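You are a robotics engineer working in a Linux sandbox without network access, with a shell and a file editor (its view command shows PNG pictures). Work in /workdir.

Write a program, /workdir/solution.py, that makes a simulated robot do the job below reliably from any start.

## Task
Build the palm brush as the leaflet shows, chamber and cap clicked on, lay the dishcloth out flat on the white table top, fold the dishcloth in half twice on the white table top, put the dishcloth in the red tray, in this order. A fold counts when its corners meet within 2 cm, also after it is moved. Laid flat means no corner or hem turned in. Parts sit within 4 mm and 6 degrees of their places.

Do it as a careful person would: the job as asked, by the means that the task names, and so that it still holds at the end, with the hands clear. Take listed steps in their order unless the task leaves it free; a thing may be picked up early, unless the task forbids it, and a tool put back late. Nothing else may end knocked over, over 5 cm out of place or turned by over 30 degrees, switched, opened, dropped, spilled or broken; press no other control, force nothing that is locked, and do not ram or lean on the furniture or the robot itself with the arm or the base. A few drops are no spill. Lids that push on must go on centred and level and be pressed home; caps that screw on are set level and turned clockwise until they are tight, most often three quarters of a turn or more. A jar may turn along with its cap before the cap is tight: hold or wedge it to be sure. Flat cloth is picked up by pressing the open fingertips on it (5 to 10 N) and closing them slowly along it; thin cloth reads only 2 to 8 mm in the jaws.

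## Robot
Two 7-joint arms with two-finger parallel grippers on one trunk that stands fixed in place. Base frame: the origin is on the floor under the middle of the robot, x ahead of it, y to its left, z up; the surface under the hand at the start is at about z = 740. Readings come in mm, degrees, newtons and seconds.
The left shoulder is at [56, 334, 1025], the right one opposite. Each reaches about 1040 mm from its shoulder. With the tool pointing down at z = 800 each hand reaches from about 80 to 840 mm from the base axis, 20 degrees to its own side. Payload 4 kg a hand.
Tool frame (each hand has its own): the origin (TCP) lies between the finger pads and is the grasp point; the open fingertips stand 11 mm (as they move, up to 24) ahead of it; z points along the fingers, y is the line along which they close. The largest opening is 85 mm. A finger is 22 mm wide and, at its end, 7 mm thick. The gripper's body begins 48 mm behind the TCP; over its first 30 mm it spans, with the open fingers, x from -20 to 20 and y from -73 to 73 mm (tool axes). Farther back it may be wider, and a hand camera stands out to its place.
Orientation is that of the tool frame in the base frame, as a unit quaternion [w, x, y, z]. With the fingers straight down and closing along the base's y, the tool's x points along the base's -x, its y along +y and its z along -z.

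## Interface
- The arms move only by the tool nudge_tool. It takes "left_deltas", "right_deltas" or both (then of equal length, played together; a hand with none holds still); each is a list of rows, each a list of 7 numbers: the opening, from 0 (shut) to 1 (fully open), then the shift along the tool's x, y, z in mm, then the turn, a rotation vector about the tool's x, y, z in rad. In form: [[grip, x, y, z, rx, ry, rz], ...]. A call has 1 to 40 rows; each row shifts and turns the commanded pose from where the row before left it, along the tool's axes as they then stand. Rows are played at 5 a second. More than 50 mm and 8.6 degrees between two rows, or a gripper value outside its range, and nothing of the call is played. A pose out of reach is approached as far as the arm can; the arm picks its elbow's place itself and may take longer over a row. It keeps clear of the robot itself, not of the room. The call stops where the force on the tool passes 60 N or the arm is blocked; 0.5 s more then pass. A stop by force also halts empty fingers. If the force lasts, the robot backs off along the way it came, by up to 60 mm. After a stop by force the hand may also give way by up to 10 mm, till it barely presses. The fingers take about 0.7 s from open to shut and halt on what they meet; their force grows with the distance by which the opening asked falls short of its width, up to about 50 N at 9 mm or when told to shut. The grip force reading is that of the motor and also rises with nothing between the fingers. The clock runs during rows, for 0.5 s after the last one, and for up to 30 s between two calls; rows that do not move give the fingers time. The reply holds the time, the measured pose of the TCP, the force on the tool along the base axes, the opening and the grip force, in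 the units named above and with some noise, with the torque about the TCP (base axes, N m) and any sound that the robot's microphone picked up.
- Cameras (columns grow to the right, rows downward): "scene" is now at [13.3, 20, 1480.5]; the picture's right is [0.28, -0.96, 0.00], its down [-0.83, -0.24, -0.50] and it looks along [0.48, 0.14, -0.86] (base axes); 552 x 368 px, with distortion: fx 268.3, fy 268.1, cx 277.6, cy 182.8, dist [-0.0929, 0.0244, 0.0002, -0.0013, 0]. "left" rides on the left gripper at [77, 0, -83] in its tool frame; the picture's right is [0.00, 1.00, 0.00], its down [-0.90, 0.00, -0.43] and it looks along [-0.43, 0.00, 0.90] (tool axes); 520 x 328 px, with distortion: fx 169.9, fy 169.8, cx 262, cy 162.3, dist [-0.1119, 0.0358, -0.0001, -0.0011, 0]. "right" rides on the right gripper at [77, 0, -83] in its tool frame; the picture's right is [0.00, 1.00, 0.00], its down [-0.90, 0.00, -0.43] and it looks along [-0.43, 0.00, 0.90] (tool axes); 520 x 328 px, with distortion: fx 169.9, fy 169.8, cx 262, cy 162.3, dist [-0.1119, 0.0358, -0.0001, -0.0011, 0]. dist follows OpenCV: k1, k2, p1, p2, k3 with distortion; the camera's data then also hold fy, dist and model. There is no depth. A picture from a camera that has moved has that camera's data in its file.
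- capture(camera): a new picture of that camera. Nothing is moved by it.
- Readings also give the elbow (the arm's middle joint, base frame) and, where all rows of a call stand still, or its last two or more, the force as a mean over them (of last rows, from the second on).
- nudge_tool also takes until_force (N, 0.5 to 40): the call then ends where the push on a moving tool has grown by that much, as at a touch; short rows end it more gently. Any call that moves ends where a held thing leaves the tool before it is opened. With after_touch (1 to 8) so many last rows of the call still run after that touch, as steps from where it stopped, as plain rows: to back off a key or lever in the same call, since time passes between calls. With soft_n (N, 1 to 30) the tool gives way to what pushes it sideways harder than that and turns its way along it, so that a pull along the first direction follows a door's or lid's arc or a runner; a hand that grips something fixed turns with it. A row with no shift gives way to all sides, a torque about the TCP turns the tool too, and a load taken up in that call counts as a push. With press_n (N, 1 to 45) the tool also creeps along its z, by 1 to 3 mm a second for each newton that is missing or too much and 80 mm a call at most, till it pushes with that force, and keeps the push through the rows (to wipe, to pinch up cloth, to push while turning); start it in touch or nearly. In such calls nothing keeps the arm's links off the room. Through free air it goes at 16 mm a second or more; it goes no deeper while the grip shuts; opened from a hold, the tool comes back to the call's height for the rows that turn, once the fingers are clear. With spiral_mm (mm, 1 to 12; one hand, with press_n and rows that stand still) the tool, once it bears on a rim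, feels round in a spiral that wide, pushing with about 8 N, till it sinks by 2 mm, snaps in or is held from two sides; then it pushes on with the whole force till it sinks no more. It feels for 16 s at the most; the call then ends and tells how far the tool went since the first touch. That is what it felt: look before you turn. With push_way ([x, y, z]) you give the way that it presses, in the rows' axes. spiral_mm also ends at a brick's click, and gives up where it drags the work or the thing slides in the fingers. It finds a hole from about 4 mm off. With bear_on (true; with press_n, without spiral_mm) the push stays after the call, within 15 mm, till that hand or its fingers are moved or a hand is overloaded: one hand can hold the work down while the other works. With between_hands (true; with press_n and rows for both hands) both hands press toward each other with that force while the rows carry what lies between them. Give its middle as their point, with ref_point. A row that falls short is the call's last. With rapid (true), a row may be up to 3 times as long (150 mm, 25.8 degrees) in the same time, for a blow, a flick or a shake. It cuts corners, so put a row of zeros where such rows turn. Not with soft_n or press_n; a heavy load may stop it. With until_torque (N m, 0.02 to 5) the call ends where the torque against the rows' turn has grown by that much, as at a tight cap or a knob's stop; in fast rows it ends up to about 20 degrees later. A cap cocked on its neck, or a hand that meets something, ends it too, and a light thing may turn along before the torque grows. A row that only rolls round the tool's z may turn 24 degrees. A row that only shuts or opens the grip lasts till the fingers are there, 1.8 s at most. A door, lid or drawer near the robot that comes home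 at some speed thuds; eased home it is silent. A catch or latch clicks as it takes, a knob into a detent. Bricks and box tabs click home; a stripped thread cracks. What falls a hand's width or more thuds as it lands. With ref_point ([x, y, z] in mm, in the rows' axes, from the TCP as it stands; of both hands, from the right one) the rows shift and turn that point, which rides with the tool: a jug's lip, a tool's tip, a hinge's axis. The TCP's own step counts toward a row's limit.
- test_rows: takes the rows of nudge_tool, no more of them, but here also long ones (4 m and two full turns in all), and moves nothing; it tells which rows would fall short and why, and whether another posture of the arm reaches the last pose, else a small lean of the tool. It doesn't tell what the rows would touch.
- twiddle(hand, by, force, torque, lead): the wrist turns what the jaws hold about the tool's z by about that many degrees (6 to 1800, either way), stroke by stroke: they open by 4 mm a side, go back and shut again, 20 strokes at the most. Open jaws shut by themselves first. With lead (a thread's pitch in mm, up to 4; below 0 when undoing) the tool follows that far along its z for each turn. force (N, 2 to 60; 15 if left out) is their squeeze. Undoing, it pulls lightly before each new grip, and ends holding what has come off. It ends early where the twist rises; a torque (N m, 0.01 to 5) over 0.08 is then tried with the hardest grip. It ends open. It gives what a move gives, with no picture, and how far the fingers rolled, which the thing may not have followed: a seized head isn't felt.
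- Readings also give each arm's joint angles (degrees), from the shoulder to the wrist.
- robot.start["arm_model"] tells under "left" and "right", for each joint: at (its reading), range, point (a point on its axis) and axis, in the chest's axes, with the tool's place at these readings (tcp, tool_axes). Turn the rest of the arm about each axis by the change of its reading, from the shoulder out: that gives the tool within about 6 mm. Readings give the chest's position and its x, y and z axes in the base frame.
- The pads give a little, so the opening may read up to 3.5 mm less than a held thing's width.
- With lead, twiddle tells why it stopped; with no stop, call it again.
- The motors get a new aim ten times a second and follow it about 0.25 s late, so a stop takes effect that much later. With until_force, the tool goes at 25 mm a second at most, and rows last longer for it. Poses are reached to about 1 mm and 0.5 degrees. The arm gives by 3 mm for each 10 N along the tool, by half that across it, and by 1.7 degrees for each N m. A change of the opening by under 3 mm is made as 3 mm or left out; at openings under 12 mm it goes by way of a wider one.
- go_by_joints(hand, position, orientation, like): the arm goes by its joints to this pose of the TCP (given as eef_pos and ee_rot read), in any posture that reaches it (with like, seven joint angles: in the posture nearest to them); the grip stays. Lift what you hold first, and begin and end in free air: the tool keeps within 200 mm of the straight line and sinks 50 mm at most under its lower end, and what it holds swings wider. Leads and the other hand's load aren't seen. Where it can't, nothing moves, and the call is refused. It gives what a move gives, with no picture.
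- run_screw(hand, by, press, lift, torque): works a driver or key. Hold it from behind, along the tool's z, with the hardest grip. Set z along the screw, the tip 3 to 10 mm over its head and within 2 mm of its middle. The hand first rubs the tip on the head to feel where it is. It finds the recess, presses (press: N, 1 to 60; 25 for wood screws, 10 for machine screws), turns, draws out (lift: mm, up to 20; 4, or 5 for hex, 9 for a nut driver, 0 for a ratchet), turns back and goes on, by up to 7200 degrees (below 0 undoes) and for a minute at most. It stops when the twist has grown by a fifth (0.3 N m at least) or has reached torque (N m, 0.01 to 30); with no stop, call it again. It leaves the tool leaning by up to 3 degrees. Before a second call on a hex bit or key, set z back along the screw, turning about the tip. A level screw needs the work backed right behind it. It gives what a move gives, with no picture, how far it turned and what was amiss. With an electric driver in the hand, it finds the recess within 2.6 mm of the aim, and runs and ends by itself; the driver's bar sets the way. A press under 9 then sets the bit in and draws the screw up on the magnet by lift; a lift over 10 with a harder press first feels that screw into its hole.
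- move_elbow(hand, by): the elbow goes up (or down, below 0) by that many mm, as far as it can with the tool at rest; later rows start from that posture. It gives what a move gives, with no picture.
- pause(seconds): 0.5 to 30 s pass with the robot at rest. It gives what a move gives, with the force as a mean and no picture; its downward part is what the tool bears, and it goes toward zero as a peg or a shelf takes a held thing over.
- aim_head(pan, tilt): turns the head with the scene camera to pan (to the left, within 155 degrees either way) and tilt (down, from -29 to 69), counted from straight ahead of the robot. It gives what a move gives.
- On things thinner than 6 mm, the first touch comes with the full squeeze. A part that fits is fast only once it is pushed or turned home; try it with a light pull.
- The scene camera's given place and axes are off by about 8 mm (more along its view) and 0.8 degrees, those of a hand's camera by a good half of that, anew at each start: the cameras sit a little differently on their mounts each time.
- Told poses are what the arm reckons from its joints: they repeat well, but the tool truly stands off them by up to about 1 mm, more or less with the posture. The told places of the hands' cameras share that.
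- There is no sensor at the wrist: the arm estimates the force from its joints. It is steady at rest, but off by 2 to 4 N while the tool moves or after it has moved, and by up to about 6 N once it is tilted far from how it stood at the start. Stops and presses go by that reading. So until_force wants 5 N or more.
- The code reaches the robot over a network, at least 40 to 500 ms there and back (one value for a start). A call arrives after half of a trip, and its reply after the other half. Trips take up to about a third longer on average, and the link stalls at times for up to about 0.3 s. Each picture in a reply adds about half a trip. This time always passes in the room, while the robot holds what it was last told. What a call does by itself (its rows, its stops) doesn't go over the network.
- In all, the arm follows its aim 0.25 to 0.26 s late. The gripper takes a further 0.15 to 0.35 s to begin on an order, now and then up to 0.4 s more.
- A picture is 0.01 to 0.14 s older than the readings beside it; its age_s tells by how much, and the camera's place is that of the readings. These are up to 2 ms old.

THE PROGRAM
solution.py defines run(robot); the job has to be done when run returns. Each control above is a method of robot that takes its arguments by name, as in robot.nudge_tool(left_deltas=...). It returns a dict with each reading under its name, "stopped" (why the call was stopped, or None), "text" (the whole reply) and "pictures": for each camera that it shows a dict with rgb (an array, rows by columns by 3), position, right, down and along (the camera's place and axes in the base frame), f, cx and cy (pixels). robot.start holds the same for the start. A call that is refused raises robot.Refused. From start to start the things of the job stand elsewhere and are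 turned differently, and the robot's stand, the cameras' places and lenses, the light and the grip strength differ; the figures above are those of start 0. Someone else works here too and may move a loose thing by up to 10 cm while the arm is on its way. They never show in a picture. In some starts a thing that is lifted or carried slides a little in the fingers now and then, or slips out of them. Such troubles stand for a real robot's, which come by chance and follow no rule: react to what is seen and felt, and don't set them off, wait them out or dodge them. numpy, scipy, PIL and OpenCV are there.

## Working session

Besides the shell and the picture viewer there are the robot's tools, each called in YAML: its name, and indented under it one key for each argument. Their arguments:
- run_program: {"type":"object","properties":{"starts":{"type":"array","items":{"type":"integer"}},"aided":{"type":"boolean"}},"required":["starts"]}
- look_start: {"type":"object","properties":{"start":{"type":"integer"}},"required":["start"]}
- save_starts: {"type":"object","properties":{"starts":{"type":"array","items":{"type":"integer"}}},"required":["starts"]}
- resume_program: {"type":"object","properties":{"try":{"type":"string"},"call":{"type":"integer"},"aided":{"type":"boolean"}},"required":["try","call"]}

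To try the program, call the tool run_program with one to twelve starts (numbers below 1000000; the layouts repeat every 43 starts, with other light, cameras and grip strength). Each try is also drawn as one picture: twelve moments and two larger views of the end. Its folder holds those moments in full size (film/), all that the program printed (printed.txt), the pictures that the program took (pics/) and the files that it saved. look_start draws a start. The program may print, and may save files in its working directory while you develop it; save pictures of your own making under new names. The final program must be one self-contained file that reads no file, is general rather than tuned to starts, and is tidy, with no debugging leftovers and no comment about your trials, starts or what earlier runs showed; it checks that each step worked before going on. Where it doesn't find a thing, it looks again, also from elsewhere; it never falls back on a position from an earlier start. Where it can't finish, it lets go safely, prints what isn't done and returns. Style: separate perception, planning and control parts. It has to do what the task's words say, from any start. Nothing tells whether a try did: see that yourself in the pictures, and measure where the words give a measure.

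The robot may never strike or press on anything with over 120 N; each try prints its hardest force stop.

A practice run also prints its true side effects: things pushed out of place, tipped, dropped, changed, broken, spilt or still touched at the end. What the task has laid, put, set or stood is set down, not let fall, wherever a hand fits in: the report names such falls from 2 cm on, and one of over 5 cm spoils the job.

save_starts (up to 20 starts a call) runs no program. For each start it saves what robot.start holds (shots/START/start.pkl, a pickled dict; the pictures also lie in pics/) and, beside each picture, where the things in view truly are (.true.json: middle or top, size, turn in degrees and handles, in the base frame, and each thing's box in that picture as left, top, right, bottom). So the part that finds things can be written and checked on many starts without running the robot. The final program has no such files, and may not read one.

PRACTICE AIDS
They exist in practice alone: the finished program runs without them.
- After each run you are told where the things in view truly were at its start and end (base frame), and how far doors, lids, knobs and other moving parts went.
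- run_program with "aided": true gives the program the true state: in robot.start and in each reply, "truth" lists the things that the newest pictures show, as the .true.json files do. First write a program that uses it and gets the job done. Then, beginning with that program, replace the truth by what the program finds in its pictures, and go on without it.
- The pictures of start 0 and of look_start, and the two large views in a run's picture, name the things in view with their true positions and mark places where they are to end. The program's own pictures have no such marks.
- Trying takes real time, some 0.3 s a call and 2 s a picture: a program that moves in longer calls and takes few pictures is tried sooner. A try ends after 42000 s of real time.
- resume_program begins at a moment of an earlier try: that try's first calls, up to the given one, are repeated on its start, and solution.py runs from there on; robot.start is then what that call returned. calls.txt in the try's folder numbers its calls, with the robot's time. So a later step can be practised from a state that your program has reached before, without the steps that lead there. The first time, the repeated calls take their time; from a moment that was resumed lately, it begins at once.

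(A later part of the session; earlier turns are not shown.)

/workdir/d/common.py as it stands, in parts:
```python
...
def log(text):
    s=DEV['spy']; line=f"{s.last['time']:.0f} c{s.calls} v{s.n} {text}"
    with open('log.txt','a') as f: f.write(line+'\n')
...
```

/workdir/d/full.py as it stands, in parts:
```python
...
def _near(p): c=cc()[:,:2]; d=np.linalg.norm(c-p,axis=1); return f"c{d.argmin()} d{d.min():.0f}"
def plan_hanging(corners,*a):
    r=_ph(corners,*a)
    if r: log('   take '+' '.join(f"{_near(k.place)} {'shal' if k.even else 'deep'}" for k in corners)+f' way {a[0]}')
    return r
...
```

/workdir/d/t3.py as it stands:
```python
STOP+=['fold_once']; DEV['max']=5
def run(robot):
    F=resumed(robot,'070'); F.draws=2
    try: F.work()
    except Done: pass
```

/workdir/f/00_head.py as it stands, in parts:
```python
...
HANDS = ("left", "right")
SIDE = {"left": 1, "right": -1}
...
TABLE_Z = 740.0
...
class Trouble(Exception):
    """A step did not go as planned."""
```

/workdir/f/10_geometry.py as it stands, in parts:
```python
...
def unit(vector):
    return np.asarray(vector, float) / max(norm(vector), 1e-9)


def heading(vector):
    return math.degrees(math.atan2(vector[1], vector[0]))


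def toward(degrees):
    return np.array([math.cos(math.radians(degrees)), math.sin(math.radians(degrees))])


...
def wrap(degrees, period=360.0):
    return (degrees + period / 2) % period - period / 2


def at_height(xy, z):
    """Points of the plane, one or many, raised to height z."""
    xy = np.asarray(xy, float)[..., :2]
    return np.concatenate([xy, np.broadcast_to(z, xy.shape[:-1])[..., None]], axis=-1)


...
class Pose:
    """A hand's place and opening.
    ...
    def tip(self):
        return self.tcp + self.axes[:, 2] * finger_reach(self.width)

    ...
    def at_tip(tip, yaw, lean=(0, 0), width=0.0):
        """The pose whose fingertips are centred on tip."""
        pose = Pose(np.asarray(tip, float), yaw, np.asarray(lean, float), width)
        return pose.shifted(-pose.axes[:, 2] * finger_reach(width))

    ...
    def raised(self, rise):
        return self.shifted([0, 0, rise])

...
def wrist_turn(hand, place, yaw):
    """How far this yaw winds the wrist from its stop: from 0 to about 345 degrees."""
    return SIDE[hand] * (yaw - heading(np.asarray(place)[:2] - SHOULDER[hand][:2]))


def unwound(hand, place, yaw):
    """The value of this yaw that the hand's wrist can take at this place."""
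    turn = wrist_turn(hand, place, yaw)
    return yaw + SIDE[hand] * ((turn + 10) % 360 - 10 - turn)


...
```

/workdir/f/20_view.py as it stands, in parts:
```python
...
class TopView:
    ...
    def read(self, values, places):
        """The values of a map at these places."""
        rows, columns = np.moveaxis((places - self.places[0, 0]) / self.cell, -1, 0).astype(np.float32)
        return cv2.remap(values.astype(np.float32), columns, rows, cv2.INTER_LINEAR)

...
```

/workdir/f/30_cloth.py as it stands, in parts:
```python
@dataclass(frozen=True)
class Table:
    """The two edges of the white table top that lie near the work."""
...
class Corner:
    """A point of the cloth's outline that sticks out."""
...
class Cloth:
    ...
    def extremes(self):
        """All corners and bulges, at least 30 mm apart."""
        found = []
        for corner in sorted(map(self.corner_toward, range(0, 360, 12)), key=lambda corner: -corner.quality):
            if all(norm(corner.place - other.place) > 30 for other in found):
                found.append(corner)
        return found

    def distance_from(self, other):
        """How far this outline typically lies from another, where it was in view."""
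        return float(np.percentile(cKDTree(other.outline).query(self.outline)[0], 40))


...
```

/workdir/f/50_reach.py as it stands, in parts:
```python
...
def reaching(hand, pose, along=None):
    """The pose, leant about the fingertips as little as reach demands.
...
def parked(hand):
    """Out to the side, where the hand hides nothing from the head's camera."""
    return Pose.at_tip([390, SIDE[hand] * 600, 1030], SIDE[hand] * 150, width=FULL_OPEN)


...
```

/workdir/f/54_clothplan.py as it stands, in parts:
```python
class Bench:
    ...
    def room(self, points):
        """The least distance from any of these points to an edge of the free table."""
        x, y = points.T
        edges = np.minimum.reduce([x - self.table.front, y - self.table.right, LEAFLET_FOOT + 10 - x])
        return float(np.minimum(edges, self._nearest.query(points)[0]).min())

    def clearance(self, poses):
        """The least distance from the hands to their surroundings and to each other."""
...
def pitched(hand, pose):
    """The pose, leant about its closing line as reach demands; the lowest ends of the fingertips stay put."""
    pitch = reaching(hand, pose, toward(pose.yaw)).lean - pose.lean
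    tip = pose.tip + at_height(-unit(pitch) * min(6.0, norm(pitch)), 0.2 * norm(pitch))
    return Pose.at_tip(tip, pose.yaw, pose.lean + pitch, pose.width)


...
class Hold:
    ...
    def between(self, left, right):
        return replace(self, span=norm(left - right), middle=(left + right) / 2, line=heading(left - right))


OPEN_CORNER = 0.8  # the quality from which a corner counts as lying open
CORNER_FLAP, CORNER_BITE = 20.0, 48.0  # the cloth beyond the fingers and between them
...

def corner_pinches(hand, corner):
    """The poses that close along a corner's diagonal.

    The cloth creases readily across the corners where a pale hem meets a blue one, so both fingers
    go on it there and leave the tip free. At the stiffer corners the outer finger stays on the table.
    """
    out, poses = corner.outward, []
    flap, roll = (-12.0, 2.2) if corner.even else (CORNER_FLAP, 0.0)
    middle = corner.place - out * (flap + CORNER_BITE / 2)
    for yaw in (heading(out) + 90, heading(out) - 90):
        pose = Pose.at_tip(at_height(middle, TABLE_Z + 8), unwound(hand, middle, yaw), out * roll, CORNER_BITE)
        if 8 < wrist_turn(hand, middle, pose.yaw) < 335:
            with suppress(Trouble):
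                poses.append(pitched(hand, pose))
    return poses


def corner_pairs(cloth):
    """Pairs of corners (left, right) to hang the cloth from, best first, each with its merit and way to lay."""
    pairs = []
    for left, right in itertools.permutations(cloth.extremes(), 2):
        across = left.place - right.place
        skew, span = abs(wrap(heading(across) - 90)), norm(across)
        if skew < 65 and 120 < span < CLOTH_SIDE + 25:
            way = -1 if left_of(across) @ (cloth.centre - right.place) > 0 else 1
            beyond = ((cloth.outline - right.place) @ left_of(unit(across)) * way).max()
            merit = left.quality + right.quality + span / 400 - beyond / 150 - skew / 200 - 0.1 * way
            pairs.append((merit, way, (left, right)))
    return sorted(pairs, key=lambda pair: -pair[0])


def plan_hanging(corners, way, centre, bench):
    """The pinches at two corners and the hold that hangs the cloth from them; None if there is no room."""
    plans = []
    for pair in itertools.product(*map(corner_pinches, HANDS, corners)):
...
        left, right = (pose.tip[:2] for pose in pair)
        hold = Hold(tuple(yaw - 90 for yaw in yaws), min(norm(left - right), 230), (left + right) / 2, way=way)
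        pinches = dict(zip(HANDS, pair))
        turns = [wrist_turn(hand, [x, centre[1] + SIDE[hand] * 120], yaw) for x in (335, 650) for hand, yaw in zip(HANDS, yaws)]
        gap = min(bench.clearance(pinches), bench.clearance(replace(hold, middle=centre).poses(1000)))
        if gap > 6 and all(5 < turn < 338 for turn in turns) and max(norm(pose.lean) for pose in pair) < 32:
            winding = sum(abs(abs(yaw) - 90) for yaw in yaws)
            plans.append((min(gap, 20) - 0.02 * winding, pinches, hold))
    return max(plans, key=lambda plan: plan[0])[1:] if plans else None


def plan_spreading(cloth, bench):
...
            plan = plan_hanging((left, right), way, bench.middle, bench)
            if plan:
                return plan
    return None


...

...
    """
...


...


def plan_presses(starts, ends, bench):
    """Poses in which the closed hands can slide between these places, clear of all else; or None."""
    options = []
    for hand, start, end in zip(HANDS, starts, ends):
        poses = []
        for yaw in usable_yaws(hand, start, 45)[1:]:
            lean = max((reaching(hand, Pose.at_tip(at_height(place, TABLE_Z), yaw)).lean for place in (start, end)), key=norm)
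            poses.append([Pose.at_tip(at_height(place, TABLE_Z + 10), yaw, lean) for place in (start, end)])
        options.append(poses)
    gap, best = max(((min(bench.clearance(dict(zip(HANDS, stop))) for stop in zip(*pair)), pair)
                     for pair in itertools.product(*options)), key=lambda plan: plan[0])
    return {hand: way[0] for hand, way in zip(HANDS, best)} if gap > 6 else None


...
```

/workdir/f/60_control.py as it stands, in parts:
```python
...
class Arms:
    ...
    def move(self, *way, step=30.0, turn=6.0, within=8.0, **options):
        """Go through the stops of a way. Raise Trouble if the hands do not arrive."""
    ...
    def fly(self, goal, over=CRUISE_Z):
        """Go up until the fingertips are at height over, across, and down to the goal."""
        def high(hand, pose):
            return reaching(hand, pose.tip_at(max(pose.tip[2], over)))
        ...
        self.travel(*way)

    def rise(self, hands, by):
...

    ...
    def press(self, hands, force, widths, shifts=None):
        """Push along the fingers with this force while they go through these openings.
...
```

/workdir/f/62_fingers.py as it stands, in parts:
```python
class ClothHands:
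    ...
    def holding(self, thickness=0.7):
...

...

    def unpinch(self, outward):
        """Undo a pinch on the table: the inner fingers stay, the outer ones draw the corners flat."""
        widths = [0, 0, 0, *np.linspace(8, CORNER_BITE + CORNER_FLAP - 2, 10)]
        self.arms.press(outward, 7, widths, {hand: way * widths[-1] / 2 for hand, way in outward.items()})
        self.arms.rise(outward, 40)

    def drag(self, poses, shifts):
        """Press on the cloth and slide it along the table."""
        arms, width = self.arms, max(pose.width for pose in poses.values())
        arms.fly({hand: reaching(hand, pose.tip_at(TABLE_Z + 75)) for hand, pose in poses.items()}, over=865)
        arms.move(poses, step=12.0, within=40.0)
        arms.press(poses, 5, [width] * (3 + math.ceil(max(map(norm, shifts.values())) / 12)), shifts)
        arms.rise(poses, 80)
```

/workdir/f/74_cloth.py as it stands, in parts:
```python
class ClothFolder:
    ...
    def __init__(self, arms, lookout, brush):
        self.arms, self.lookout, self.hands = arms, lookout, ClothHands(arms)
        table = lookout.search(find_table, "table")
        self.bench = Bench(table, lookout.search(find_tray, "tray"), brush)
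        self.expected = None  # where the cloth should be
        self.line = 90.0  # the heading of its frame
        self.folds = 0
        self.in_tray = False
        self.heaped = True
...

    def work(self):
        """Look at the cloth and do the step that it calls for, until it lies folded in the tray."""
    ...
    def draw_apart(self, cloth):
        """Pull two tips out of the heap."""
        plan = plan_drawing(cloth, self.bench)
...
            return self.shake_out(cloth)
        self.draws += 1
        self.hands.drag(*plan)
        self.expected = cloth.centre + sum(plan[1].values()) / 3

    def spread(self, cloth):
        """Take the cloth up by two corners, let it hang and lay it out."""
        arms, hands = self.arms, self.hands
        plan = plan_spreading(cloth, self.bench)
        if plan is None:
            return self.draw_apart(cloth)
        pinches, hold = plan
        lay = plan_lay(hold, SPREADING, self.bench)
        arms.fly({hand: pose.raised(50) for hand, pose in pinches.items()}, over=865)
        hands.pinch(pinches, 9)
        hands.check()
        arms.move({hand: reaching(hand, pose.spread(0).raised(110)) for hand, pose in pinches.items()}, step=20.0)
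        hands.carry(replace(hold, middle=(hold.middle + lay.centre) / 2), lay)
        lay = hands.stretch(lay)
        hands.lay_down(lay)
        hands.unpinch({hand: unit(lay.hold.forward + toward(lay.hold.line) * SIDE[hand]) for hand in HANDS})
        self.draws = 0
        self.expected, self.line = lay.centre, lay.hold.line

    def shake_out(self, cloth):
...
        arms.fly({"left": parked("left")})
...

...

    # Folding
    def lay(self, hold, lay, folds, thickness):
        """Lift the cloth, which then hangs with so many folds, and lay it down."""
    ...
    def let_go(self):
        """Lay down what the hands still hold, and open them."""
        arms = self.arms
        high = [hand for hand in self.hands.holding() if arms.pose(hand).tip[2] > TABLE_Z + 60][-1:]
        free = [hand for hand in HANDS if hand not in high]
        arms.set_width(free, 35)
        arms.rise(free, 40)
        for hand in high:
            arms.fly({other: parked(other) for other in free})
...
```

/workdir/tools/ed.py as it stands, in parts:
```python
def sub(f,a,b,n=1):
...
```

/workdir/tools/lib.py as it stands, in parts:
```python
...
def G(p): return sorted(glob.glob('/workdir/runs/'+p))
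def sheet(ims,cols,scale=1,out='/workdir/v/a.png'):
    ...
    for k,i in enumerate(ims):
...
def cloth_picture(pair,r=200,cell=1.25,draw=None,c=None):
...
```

View /workdir/v/a.png

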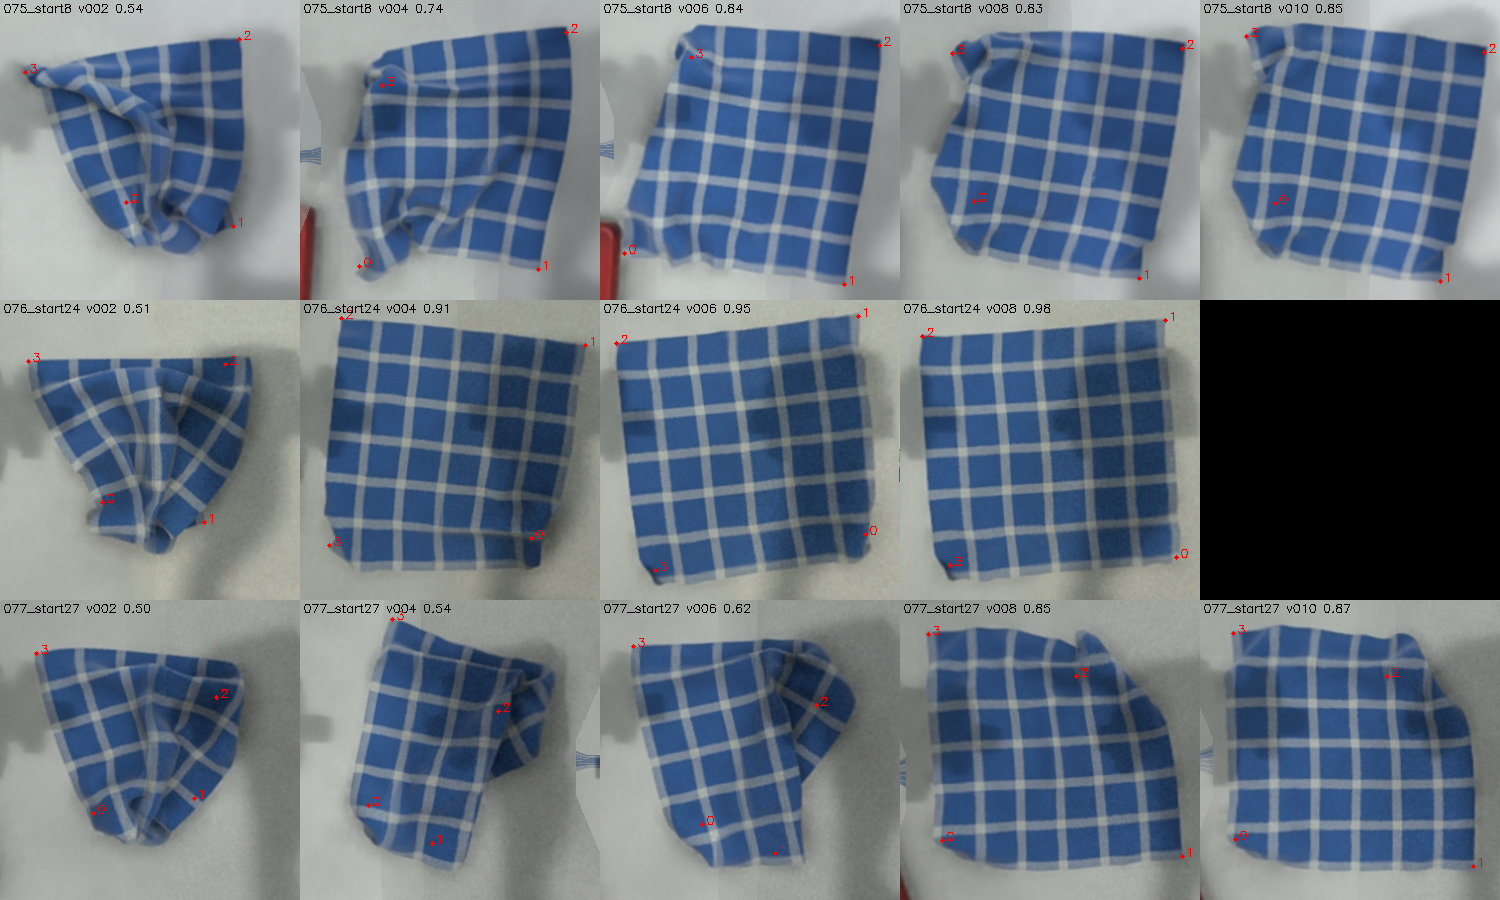

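```bash
cd /workdir
python - <<'E'
exec(open('/workdir/tools/ed.py').read())
between('f/30_cloth.py','    def hem_from','    def distance_from','')
f='f/54_clothplan.py'
between(f,'@dataclass(frozen=True)\nclass Grip','def corner_pairs','''def corner_pinches(hand, corner):
    """The poses that close along a corner's diagonal.

    The cloth creases readily across the corners where a pale hem meets a blue one, so both fingers
    go on it there and leave the tip free. At the stiffer corners the outer finger stays on the table.
    """
    out, poses = corner.outward, []
    flap, roll = (-12.0, 2.2) if corner.even else (CORNER_FLAP, 0.0)
    middle = corner.place - out * (flap + CORNER_BITE / 2)
    for yaw in (heading(out) + 90, heading(out) - 90):
        pose = Pose.at_tip(at_height(middle, TABLE_Z + 8), unwound(hand, middle, yaw), out * roll, CORNER_BITE)
        if 8 < wrist_turn(hand, middle, pose.yaw) < 335:
            with suppress(Trouble):
                poses.append(pitched(hand, pose))
    return poses


''')
between(f,'def plan_hanging','        left, right = (pose.tip','''def plan_hanging(corners, way, centre, bench):
    """The pinches at two corners and the hold that hangs the cloth from them; None if there is no room."""
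    plans = []
    for pair in itertools.product(*map(corner_pinches, HANDS, corners)):
        yaws = [pose.yaw + wrap(SIDE[hand] * (90 + 45 * way) - heading(corner.outward))
                for hand, pose, corner in zip(HANDS, pair, corners)]
''')
between(f,'def plan_spreading','def plan_presses','''def plan_spreading(cloth, bench):
    """The pinches and the hold for two neighbouring corners that lie open, or None."""
    for _, way, (left, right) in corner_pairs(cloth):
        if min(left.quality, right.quality) >= OPEN_CORNER and left.even != right.even:
            plan = plan_hanging((left, right), way, bench.middle, bench)
            if plan:
                return plan
    return None


def plan_shaking(cloth, direction, bench):
    """A pinch for the right hand at a corner that lies open, or else in the middle of the cloth.

    With it goes the yaw at which that corner points in this direction.
    """
    corners = [corner for corner in cloth.extremes() if corner.quality >= OPEN_CORNER]
    middle = Corner(cloth.centre + toward(direction) * (CORNER_FLAP + CORNER_BITE / 2), toward(direction), 0.0)
    for corner in [*sorted(corners, key=lambda corner: corner.even), middle]:
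        for pose in corner_pinches("right", corner):
            yaw = unwound("right", bench.middle, pose.yaw + direction - heading(corner.outward))
            if bench.clearance({"right": pose}) > 6 and 30 < wrist_turn("right", bench.middle, yaw) < 315:
                return pose, yaw
    raise Trouble("there is no room to take the cloth")


def plan_trail(hand, yaw, direction, bench):
    """The stops that hang the cloth from one hand and draw it out on the table."""
    return [{hand: reaching(hand, Pose.at_tip(at_height(bench.middle + toward(direction) * ahead, TABLE_Z + height), yaw))}
            for ahead, height in ((-150, 430), (-160, 385), (-115, 300), (150, 22), (170, 7))]


''')
f='f/74_cloth.py'
between(f,'        plan = plan_spreading(cloth, self.bench, 2)','        pinches, hold = plan','''        plan = plan_spreading(cloth, self.bench)
        if plan is None:
            return self.draw_apart(cloth)
''')
sub(f,'''        if plan is None:
            return self.shake_out(cloth)
        self.hands.drag(*plan)
''','''        if plan is None or self.draws >= 2:
            return self.shake_out(cloth)
        self.draws += 1
        self.hands.drag(*plan)
''')
sub(f,'        hands.unpinch(lay.hold.line)\n','        hands.unpinch({hand: unit(lay.hold.forward + toward(lay.hold.line) * SIDE[hand]) for hand in HANDS})\n        self.draws = 0\n')
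sub(f,'''        raise Trouble("shake")
''','''        """Let the cloth hang from one hand, so that its folds and tucks fall out, and trail it onto the table."""
        arms, self.slant = self.arms, -self.slant
        pinch, yaw = plan_shaking(cloth, self.slant, self.bench)
        arms.fly({"left": parked("left")})
        arms.fly({"right": pinch.raised(50)}, over=865)
        self.hands.pinch({"right": pinch}, 9)
        if not self.hands.holding():
            raise Trouble("the fingers missed the cloth")
        self.trail_out("right", yaw)

    def trail_out(self, hand, yaw):
        self.expected, self.folds, self.draws = self.bench.middle, 0, 0
        self.arms.rise([hand], TABLE_Z + 400 - self.arms.pose(hand).tip[2])
        self.arms.move(*plan_trail(hand, yaw, self.slant, self.bench), step=20.0)
        self.hands.unpinch({hand: toward(self.slant)})
''')
sub(f,'        self.draws = 0\n\n    def work','        self.draws = 0  # since the cloth was last lifted\n        self.slant = -50.0  # the direction in which it was last trailed out\n\n    def work')
sub(f,'''            self.hands.trail_out(hand, self.bench.middle)
            self.expected, self.folds = self.bench.middle, 0
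''','''            self.trail_out(hand, unwound(hand, self.bench.middle, self.slant + SIDE[hand] * 90))
''')
f='f/62_fingers.py'
between(f,'    def unpinch','    def drag','''    def unpinch(self, outward):
        """Undo a pinch on the table: the inner fingers stay, the outer ones draw the corners flat."""
        widths = [0, 0, 0, *np.linspace(8, CORNER_BITE + CORNER_FLAP - 2, 10)]
        self.arms.press(outward, 7, widths, {hand: way * widths[-1] / 2 for hand, way in outward.items()})
        self.arms.rise(outward, 40)

''')
between(f,'\n    def trail_out',None,'')
sub('d/full.py','''f"{_near(k.middle)} {'shal' if k.roll else 'deep' if k.slant else 'hem'}"''','''f"{_near(k.place)} {'shal' if k.even else 'deep'}"''')
sub('d/cloth.py',"STOP=['shake_out']","STOP=[]")
sub('d/t3.py','F.draws=1','F.draws=2'); sub('d/t3.py',"DEV['max']=4","DEV['max']=5")
E
./mk cloth full t3
```

```text
(no output)
```

resume_program:
  try: "070_start24"
  call: 155
  aided: true

```text
start 24: the program ran to its end; ended at 392 s after 49 calls; force stops 0; side effects: none; picture: runs/078_start24/film.png
truly, at the start (base frame, mm): drip dish middle [664.0, -18.0, 756.0], turned -145.0 degrees; drain grid middle [770.0, 142.0, 748.0], turned -13.0 degrees; bristle head middle [624.0, 108.0, 758.0], turned -137.0 degrees; soap chamber middle [615.0, 238.0, 759.0], turned -61.0 degrees; push cap middle [570.0, -61.0, 750.0], turned 135.0 degrees; dishcloth middle [623.0, -292.0, 759.0], its own corners [[588.0, -248.0, 741.0], [575.0, -349.0, 741.0], [675.0, -337.0, 741.0], [622.0, -191.0, 743.0]], 29% lying open; white table top top [660.0, 150.0, 740.0], turned 90.0 degrees; set tray top [400.0, 53.0, 744.0], turned -104.0 degrees; red tray middle [400.0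, 53.0, 754.0], turned -104.0 degrees; rose soap middle [420.0, 315.0, 749.0], turned -95.0 degrees; sandal soap middle [505.0, 315.0, 749.0], turned -81.0 degrees; sampler box right side middle [472.0, 414.0, 741.0], turned to -0.0 degrees (shut 90.0, open 0.0); sampler box right front ear middle [382.0, 414.0, 741.0], turned to -0.0 degrees (shut 90.0, open 0.0); sampler box right back ear middle [561.0, 414.0, 741.0], turned to 0.0 degrees (shut 90.0, open 0.0)
truly, at the end (base frame, mm): drip dish middle [664.0, -18.0, 756.0], turned -145.0 degrees; bristle head middle [662.0, -19.0, 782.0], turned -145.0 degrees; soap chamber middle [662.0, -19.0, 812.0], turned -81.0 degrees; push cap middle [662.0, -19.0, 835.0], turned 135.0 degrees; dishcloth middle [498.0, -247.0, 748.0], its own corners [[375.0, -280.0, 741.0], [436.0, -405.0, 744.0], [435.0, -115.0, 746.0], [538.0, -152.0, 741.0]], 44% lying open; white table top top [660.0, 150.0, 740.0], turned 90.0 degrees; set tray top [400.0, 53.0, 744.0], turned -104.0 degrees; red tray middle [400.0, 53.0, 754.0], turned -104.0 degrees; sweeper cover middle [630.0, -680.0, 757.0], turned -90.0 degrees; dust pan middle [755.0, -680.0, 756.0], turned -90.0 degrees; dust pan middle [825.0, -680.0, 756.0], turned -90.0 degrees; brush leaflet middle [931.0, 31.0, 873.0], turned -93.0 degrees
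truly, parts that move: sampler box right side turns from 90 (shut) to 0 (open) degrees: -0 at the start, -0 to -0 on the way, -0 at the end; sampler box right front ear turns from 90 (shut) to 0 (open) degrees: -0 at the start, -0 to -0 on the way, -0 at the end; sampler box right back ear turns from 90 (shut) to 0 (open) degrees: 0 at the start, 0 to 0 on the way, 0 at the end; sampler box left front ear turns from 90 (shut) to 0 (open) degrees: -0 at the start, -0 to -0 on the way, -0 at the end; sampler box left side turns from 90 (shut) to 0 (open) degrees: -0 at the start, -0 to -0 on the way, -0 at the end; sampler box left back ear turns from 90 (shut) to 0 (open) degrees: 0 at the start, 0 to 0 on the way, 0 at the end; sampler box left lid wing turns from 90 (shut) to 0 (open) degrees: 0 at the start, 0 to 0 on the way, 0 at the end
```

resume_program:
  try: "070_start27"
  call: 138
  aided: true

```text
start 27: the program ran to its end; ended at 444 s after 54 calls; force stops 0; side effects: none; picture: runs/079_start27/film.png
truly, at the start (base frame, mm): drip dish middle [586.0, 307.0, 756.0], turned 157.0 degrees; drain grid middle [555.0, 148.0, 748.0], turned 34.0 degrees; bristle head middle [580.0, -83.0, 758.0], turned -71.0 degrees; soap chamber middle [673.0, -64.0, 759.0], turned 173.0 degrees; push cap middle [639.0, 84.0, 750.0], turned 35.0 degrees; dishcloth middle [572.0, -280.0, 760.0], its own corners [[528.0, -221.0, 741.0], [527.0, -333.0, 741.0], [617.0, -345.0, 741.0], [595.0, -170.0, 741.0]], 29% lying open; white table top top [610.0, 150.0, 740.0], turned 90.0 degrees; set tray top [370.0, 0.0, 744.0], turned -69.0 degrees; sandal soap middle [455.0, 315.0, 749.0], turned -81.0 degrees; rose soap middle [370.0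, 315.0, 749.0], turned -95.0 degrees; sampler box right back ear middle [511.0, 414.0, 741.0], turned to 0.0 degrees (shut 90.0, open 0.0); sampler box right side middle [422.0, 414.0, 741.0], turned to -0.0 degrees (shut 90.0, open 0.0); sampler box right front ear middle [332.0, 414.0, 741.0], turned to -0.0 degrees (shut 90.0, open 0.0); sampler box right lid wing middle [598.0, 425.0, 741.0], turned to 0.0 degrees (shut 90.0, open 0.0); red tray middle [370.0, 0.0, 754.0], turned -69.0 degrees; sampler box back wall middle [511.0, 520.0, 741.0], turned to -0.0 degrees (shut 90.0, open 0.0)
truly, at the end (base frame, mm): drip dish middle [587.0, 307.0, 756.0], turned 157.0 degrees; bristle head middle [590.0, 307.0, 782.0], turned -35.0 degrees; soap chamber middle [590.0, 307.0, 812.0], turned -171.0 degrees; dishcloth middle [545.0, -223.0, 750.0], its own corners [[535.0, -257.0, 741.0], [426.0, -289.0, 744.0], [592.0, -329.0, 742.0], [525.0, -286.0, 741.0]], 34% lying open; white table top top [610.0, 150.0, 740.0], turned 90.0 degrees; set tray top [370.0, 0.0, 744.0], turned -69.0 degrees; red tray middle [370.0, 0.0, 754.0], turned -69.0 degrees; sweeper cover middle [580.0, -680.0, 757.0], turned -90.0 degrees; dust pan middle [705.0, -680.0, 756.0], turned -90.0 degrees; dust pan middle [775.0, -680.0, 756.0], turned -90.0 degrees; brush leaflet middle [852.0, 28.0, 873.0], turned -100.0 degrees
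truly, parts that move: sampler box right back ear turns from 90 (shut) to 0 (open) degrees: 0 at the start, 0 to 0 on the way, 0 at the end; sampler box right side turns from 90 (shut) to 0 (open) degrees: -0 at the start, -0 to -0 on the way, -0 at the end; sampler box right front ear turns from 90 (shut) to 0 (open) degrees: -0 at the start, -0 to -0 on the way, -0 at the end; sampler box right lid wing turns from 90 (shut) to 0 (open) degrees: 0 at the start, 0 to 0 on the way, 0 at the end; sampler box back wall turns from 90 (shut) to 0 (open) degrees: -0 at the start, -0 to -0 on the way, -0 at the end; sampler box left side turns from 90 (shut) to 0 (open) degrees: -0 at the start, -0 to -0 on the way, -0 at the end; sampler box left front ear turns from 90 (shut) to 0 (open) degrees: -0 at the start, -0 to -0 on the way, -0 at the end; sampler box left back ear turns from 90 (shut) to 0 (open) degrees: 0 at the start, 0 to 0 on the way, 0 at the end
```

resume_program:
  try: "070_start8"
  call: 135
  aided: true

```text
start 8: the program ran to its end; ended at 377 s after 56 calls; force stops 0; side effects: none; picture: runs/080_start8/film.png
truly, at the start (base frame, mm): drip dish middle [572.0, 84.0, 756.0], turned 46.0 degrees; drain grid middle [724.0, 136.0, 748.0], turned 85.0 degrees; bristle head middle [627.0, -40.0, 758.0], turned -145.0 degrees; soap chamber middle [473.0, -97.0, 759.0], turned -10.0 degrees; push cap middle [602.0, 301.0, 750.0], turned -128.0 degrees; dishcloth middle [569.0, -280.0, 762.0], its own corners [[532.0, -222.0, 741.0], [527.0, -336.0, 746.0], [654.0, -329.0, 741.0], [658.0, -180.0, 754.0]], 25% lying open; white table top top [610.0, 150.0, 740.0], turned 90.0 degrees; set tray top [344.0, 89.0,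 744.0], turned -94.0 degrees; sandal soap middle [455.0, 315.0, 749.0], turned -81.0 degrees; rose soap middle [370.0, 315.0, 749.0], turned -95.0 degrees; red tray middle [344.0, 89.0, 754.0], turned -94.0 degrees; sampler box right side middle [422.0, 414.0, 741.0], turned to -0.0 degrees (shut 90.0, open 0.0); sampler box right front ear middle [332.0, 414.0, 741.0], turned to -0.0 degrees (shut 90.0, open 0.0); sampler box right back ear middle [511.0, 414.0, 741.0], turned to 0.0 degrees (shut 90.0, open 0.0)
truly, at the end (base frame, mm): drip dish middle [572.0, 85.0, 756.0], turned 46.0 degrees; bristle head middle [572.0, 86.0, 782.0], turned -133.0 degrees; soap chamber middle [572.0, 86.0, 812.0], turned 10.0 degrees; push cap middle [572.0, 86.0, 835.0], turned -150.0 degrees; dishcloth middle [529.0, -138.0, 751.0], its own corners [[619.0, -34.0, 758.0], [468.0, -68.0, 748.0], [474.0, -131.0, 770.0], [453.0, -77.0, 743.0]], 29% lying open; white table top top [610.0, 150.0, 740.0], turned 90.0 degrees; set tray top [344.0, 89.0, 744.0], turned -94.0 degrees; red tray middle [344.0, 89.0, 754.0], turned -94.0 degrees; sweeper cover middle [580.0, -680.0, 757.0], turned -90.0 degrees; brush leaflet middle [886.0, 42.0, 873.0], turned -93.0 degrees; dust pan middle [705.0, -680.0, 756.0], turned -90.0 degrees; sandal soap middle [455.0, 315.0, 749.0], turned -81.0 degrees; dust pan middle [775.0, -680.0, 756.0], turned -90.0 degrees; rose soap middle [370.0, 315.0, 749.0], turned -95.0 degrees
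truly, parts that move: sampler box right side turns from 90 (shut) to 0 (open) degrees: -0 at the start, -0 to -0 on the way, -0 at the end; sampler box right front ear turns from 90 (shut) to 0 (open) degrees: -0 at the start, -0 to -0 on the way, -0 at the end; sampler box right back ear turns from 90 (shut) to 0 (open) degrees: 0 at the start, 0 to 0 on the way, 0 at the end; sampler box front wall turns from 90 (shut) to 0 (open) degrees: -0 at the start, -0 to -0 on the way, -0 at the end; sampler box wall top turns from 90 (shut) to 0 (open) degrees: -0 at the start, -0 to -0 on the way, -0 at the end; sampler box inner wall turns from 90 (shut) to 0 (open) degrees: -0 at the start, -0 to -0 on the way, -0 at the end; sampler box back wall turns from 90 (shut) to 0 (open) degrees: -0 at the start, -0 to -0 on the way, -0 at the end
```

```bash
cd /workdir && for r in 078 079 080; do tools/lg $r "SEEN|take|draw |dishcloth| pinch" 18 | sed 's/ at \[[^]]*\]//' | cut -c1-110; done; mkdir -p /tmp/x; python - <<'E'
exec(open('/workdir/tools/lib.py').read())
ims=[]
for d in G('07[89]*')+G('080*'):
    seen=[int(l.split()[2][1:]) for l in open(d+'/log.txt') if ' SEEN' in l][1:6]
    row=[cloth_picture(pair(d.split('/')[-1],k),200,200/125) for k in seen]; ims+=row+[row[0]*0]*(5-len(row))
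sheet(ims,5)
E
```

```text
== 078_start24
271 c4 v3 SEEN open 0.51 top 42 sides [191, 124, 190, 236] z [1, 1, 1, 2]
271 c4 v3    draw c3 d8 [25  8] c2 d20 [25 -9] True
288 c9 v3   pinch | l w85.3 f0 l0 | r w2.4 f43 l1
312 c16 v5 SEEN open 0.34 top 40 sides [148, 144, 38, 67] z [1, 1, 2, 1]
312 c16 v5    draw c0 d20 [-25   5] c1 d11 [ -55 -129] True
329 c23 v7 SEEN open 0.47 top 41 sides [207, 288, 37, 105] z [1, 1, 2, 1]
329 c23 v7    draw c0 d21 [-25 -10] c1 d8 [-31  -8] True
340 c30 v9 SEEN open 0.48 top 42 sides [210, 290, 38, 105] z [1, 1, 2, 1]
340 c30 v9    draw c0 d21 [-25  -6] c1 d9 [-40  -6] True
354 c35 v9   pinch | l w85.3 f0 l0 | r c3 [13, -8, -2] w2.0 f43 l0
377 c42 v11 SEEN open 0.31 top 43 gaps [10, -67, 11] [-93, -15, 19]
377 c42 v11    draw c2 d20 [-25 144] c1 d15 [-50  27] True
391 c49 v13 SEEN open 0.44 top 33 sides [207, 139, 290, 109] z [1, 4, 6, 1]
== 079_start27
281 c4 v3 SEEN open 0.5 top 51 sides [204, 122, 123, 222] z [1, 1, 1, 1]
281 c4 v3    draw c3 d8 [25  4] c2 d38 [ 38 -33] True
309 c9 v3   pinch | l w85.3 f0 l0 | r c3 [11, 12, 0] w2.3 f50 l1
337 c17 v5 SEEN open 0.55 top 34 sides [282, 103, 177, 197] z [5, 4, 1, 3]
337 c17 v5    draw c3 d11 [  8 -30] c2 d50 [ 18 -94] True
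353 c24 v7 SEEN open 0.54 top 33 sides [280, 105, 178, 187] z [5, 4, 1, 2]
353 c24 v7    draw c3 d12 [  1 -15] c2 d45 [ 25 -87] True
369 c31 v9 SEEN open 0.55 top 32 sides [280, 106, 179, 190] z [6, 4, 1, 2]
369 c31 v9    draw c3 d10 [ -2 -12] c2 d43 [ 25 -81] True
387 c36 v9   pinch | l w85.3 f0 l0 | r w0.0 f41 l0
387 c36 v9 dishcloth: the fingers missed the cloth
396 c41 v11 SEEN open 0.54 top 29 sides [281, 101, 180, 191] z [3, 4, 1, 2]
396 c41 v11    draw c3 d12 [-4 -7] c2 d44 [ 14 -71] True
416 c46 v11   pinch | l w85.3 f0 l0 | r w2.3 f50 l0
443 c54 v13 SEEN open 0.34 top 29 gaps [-10, -29, 0] [166, -40, -2]
== 080_start8
236 c4 v3 SEEN open 0.54 top 56 sides [198, 131, 225, 259] z [1, 1, 1, 6]
236 c4 v3    draw c3 d12 [59  9] c2 d8 [ 25 -22] True
255 c9 v3   pinch | l w85.2 f0 l0 | r c2 [-1, -1, 1] w1.6 f40 l2
284 c20 v7 SEEN open 0.22 top 68 sides [140, 83, 54, 100] z [3, 1, 7, 1]
284 c20 v7    draw c0 d26 [ 25 191] c3 d44 [72 65] True
301 c27 v9 SEEN open 0.26 top 55 sides [149, 102, 35, 120] z [1, 1, 1, 1]
301 c27 v9    draw c0 d52 [25  4] c3 d40 [ 28 -68] True
315 c34 v11 SEEN open 0.27 top 55 sides [142, 107, 33, 119] z [1, 1, 1, 1]
315 c34 v11    draw c0 d53 [25  2] c3 d39 [ 52 -74] True
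330 c39 v11   pinch | l w85.2 f0 l0 | r c0 [24, 54, -3] w2.0 f40 l1
356 c49 v15 SEEN open 0.26 top 55 sides [120, 111, 64, 68] z [15, 22, 36, 2]
356 c49 v15    draw c3 d13 [-25 210] c2 d72 [-58  53] True
376 c56 v17 SEEN open 0.29 top 33 sides [172, 155, 67, 63] z [18, 8, 30, 3]
```

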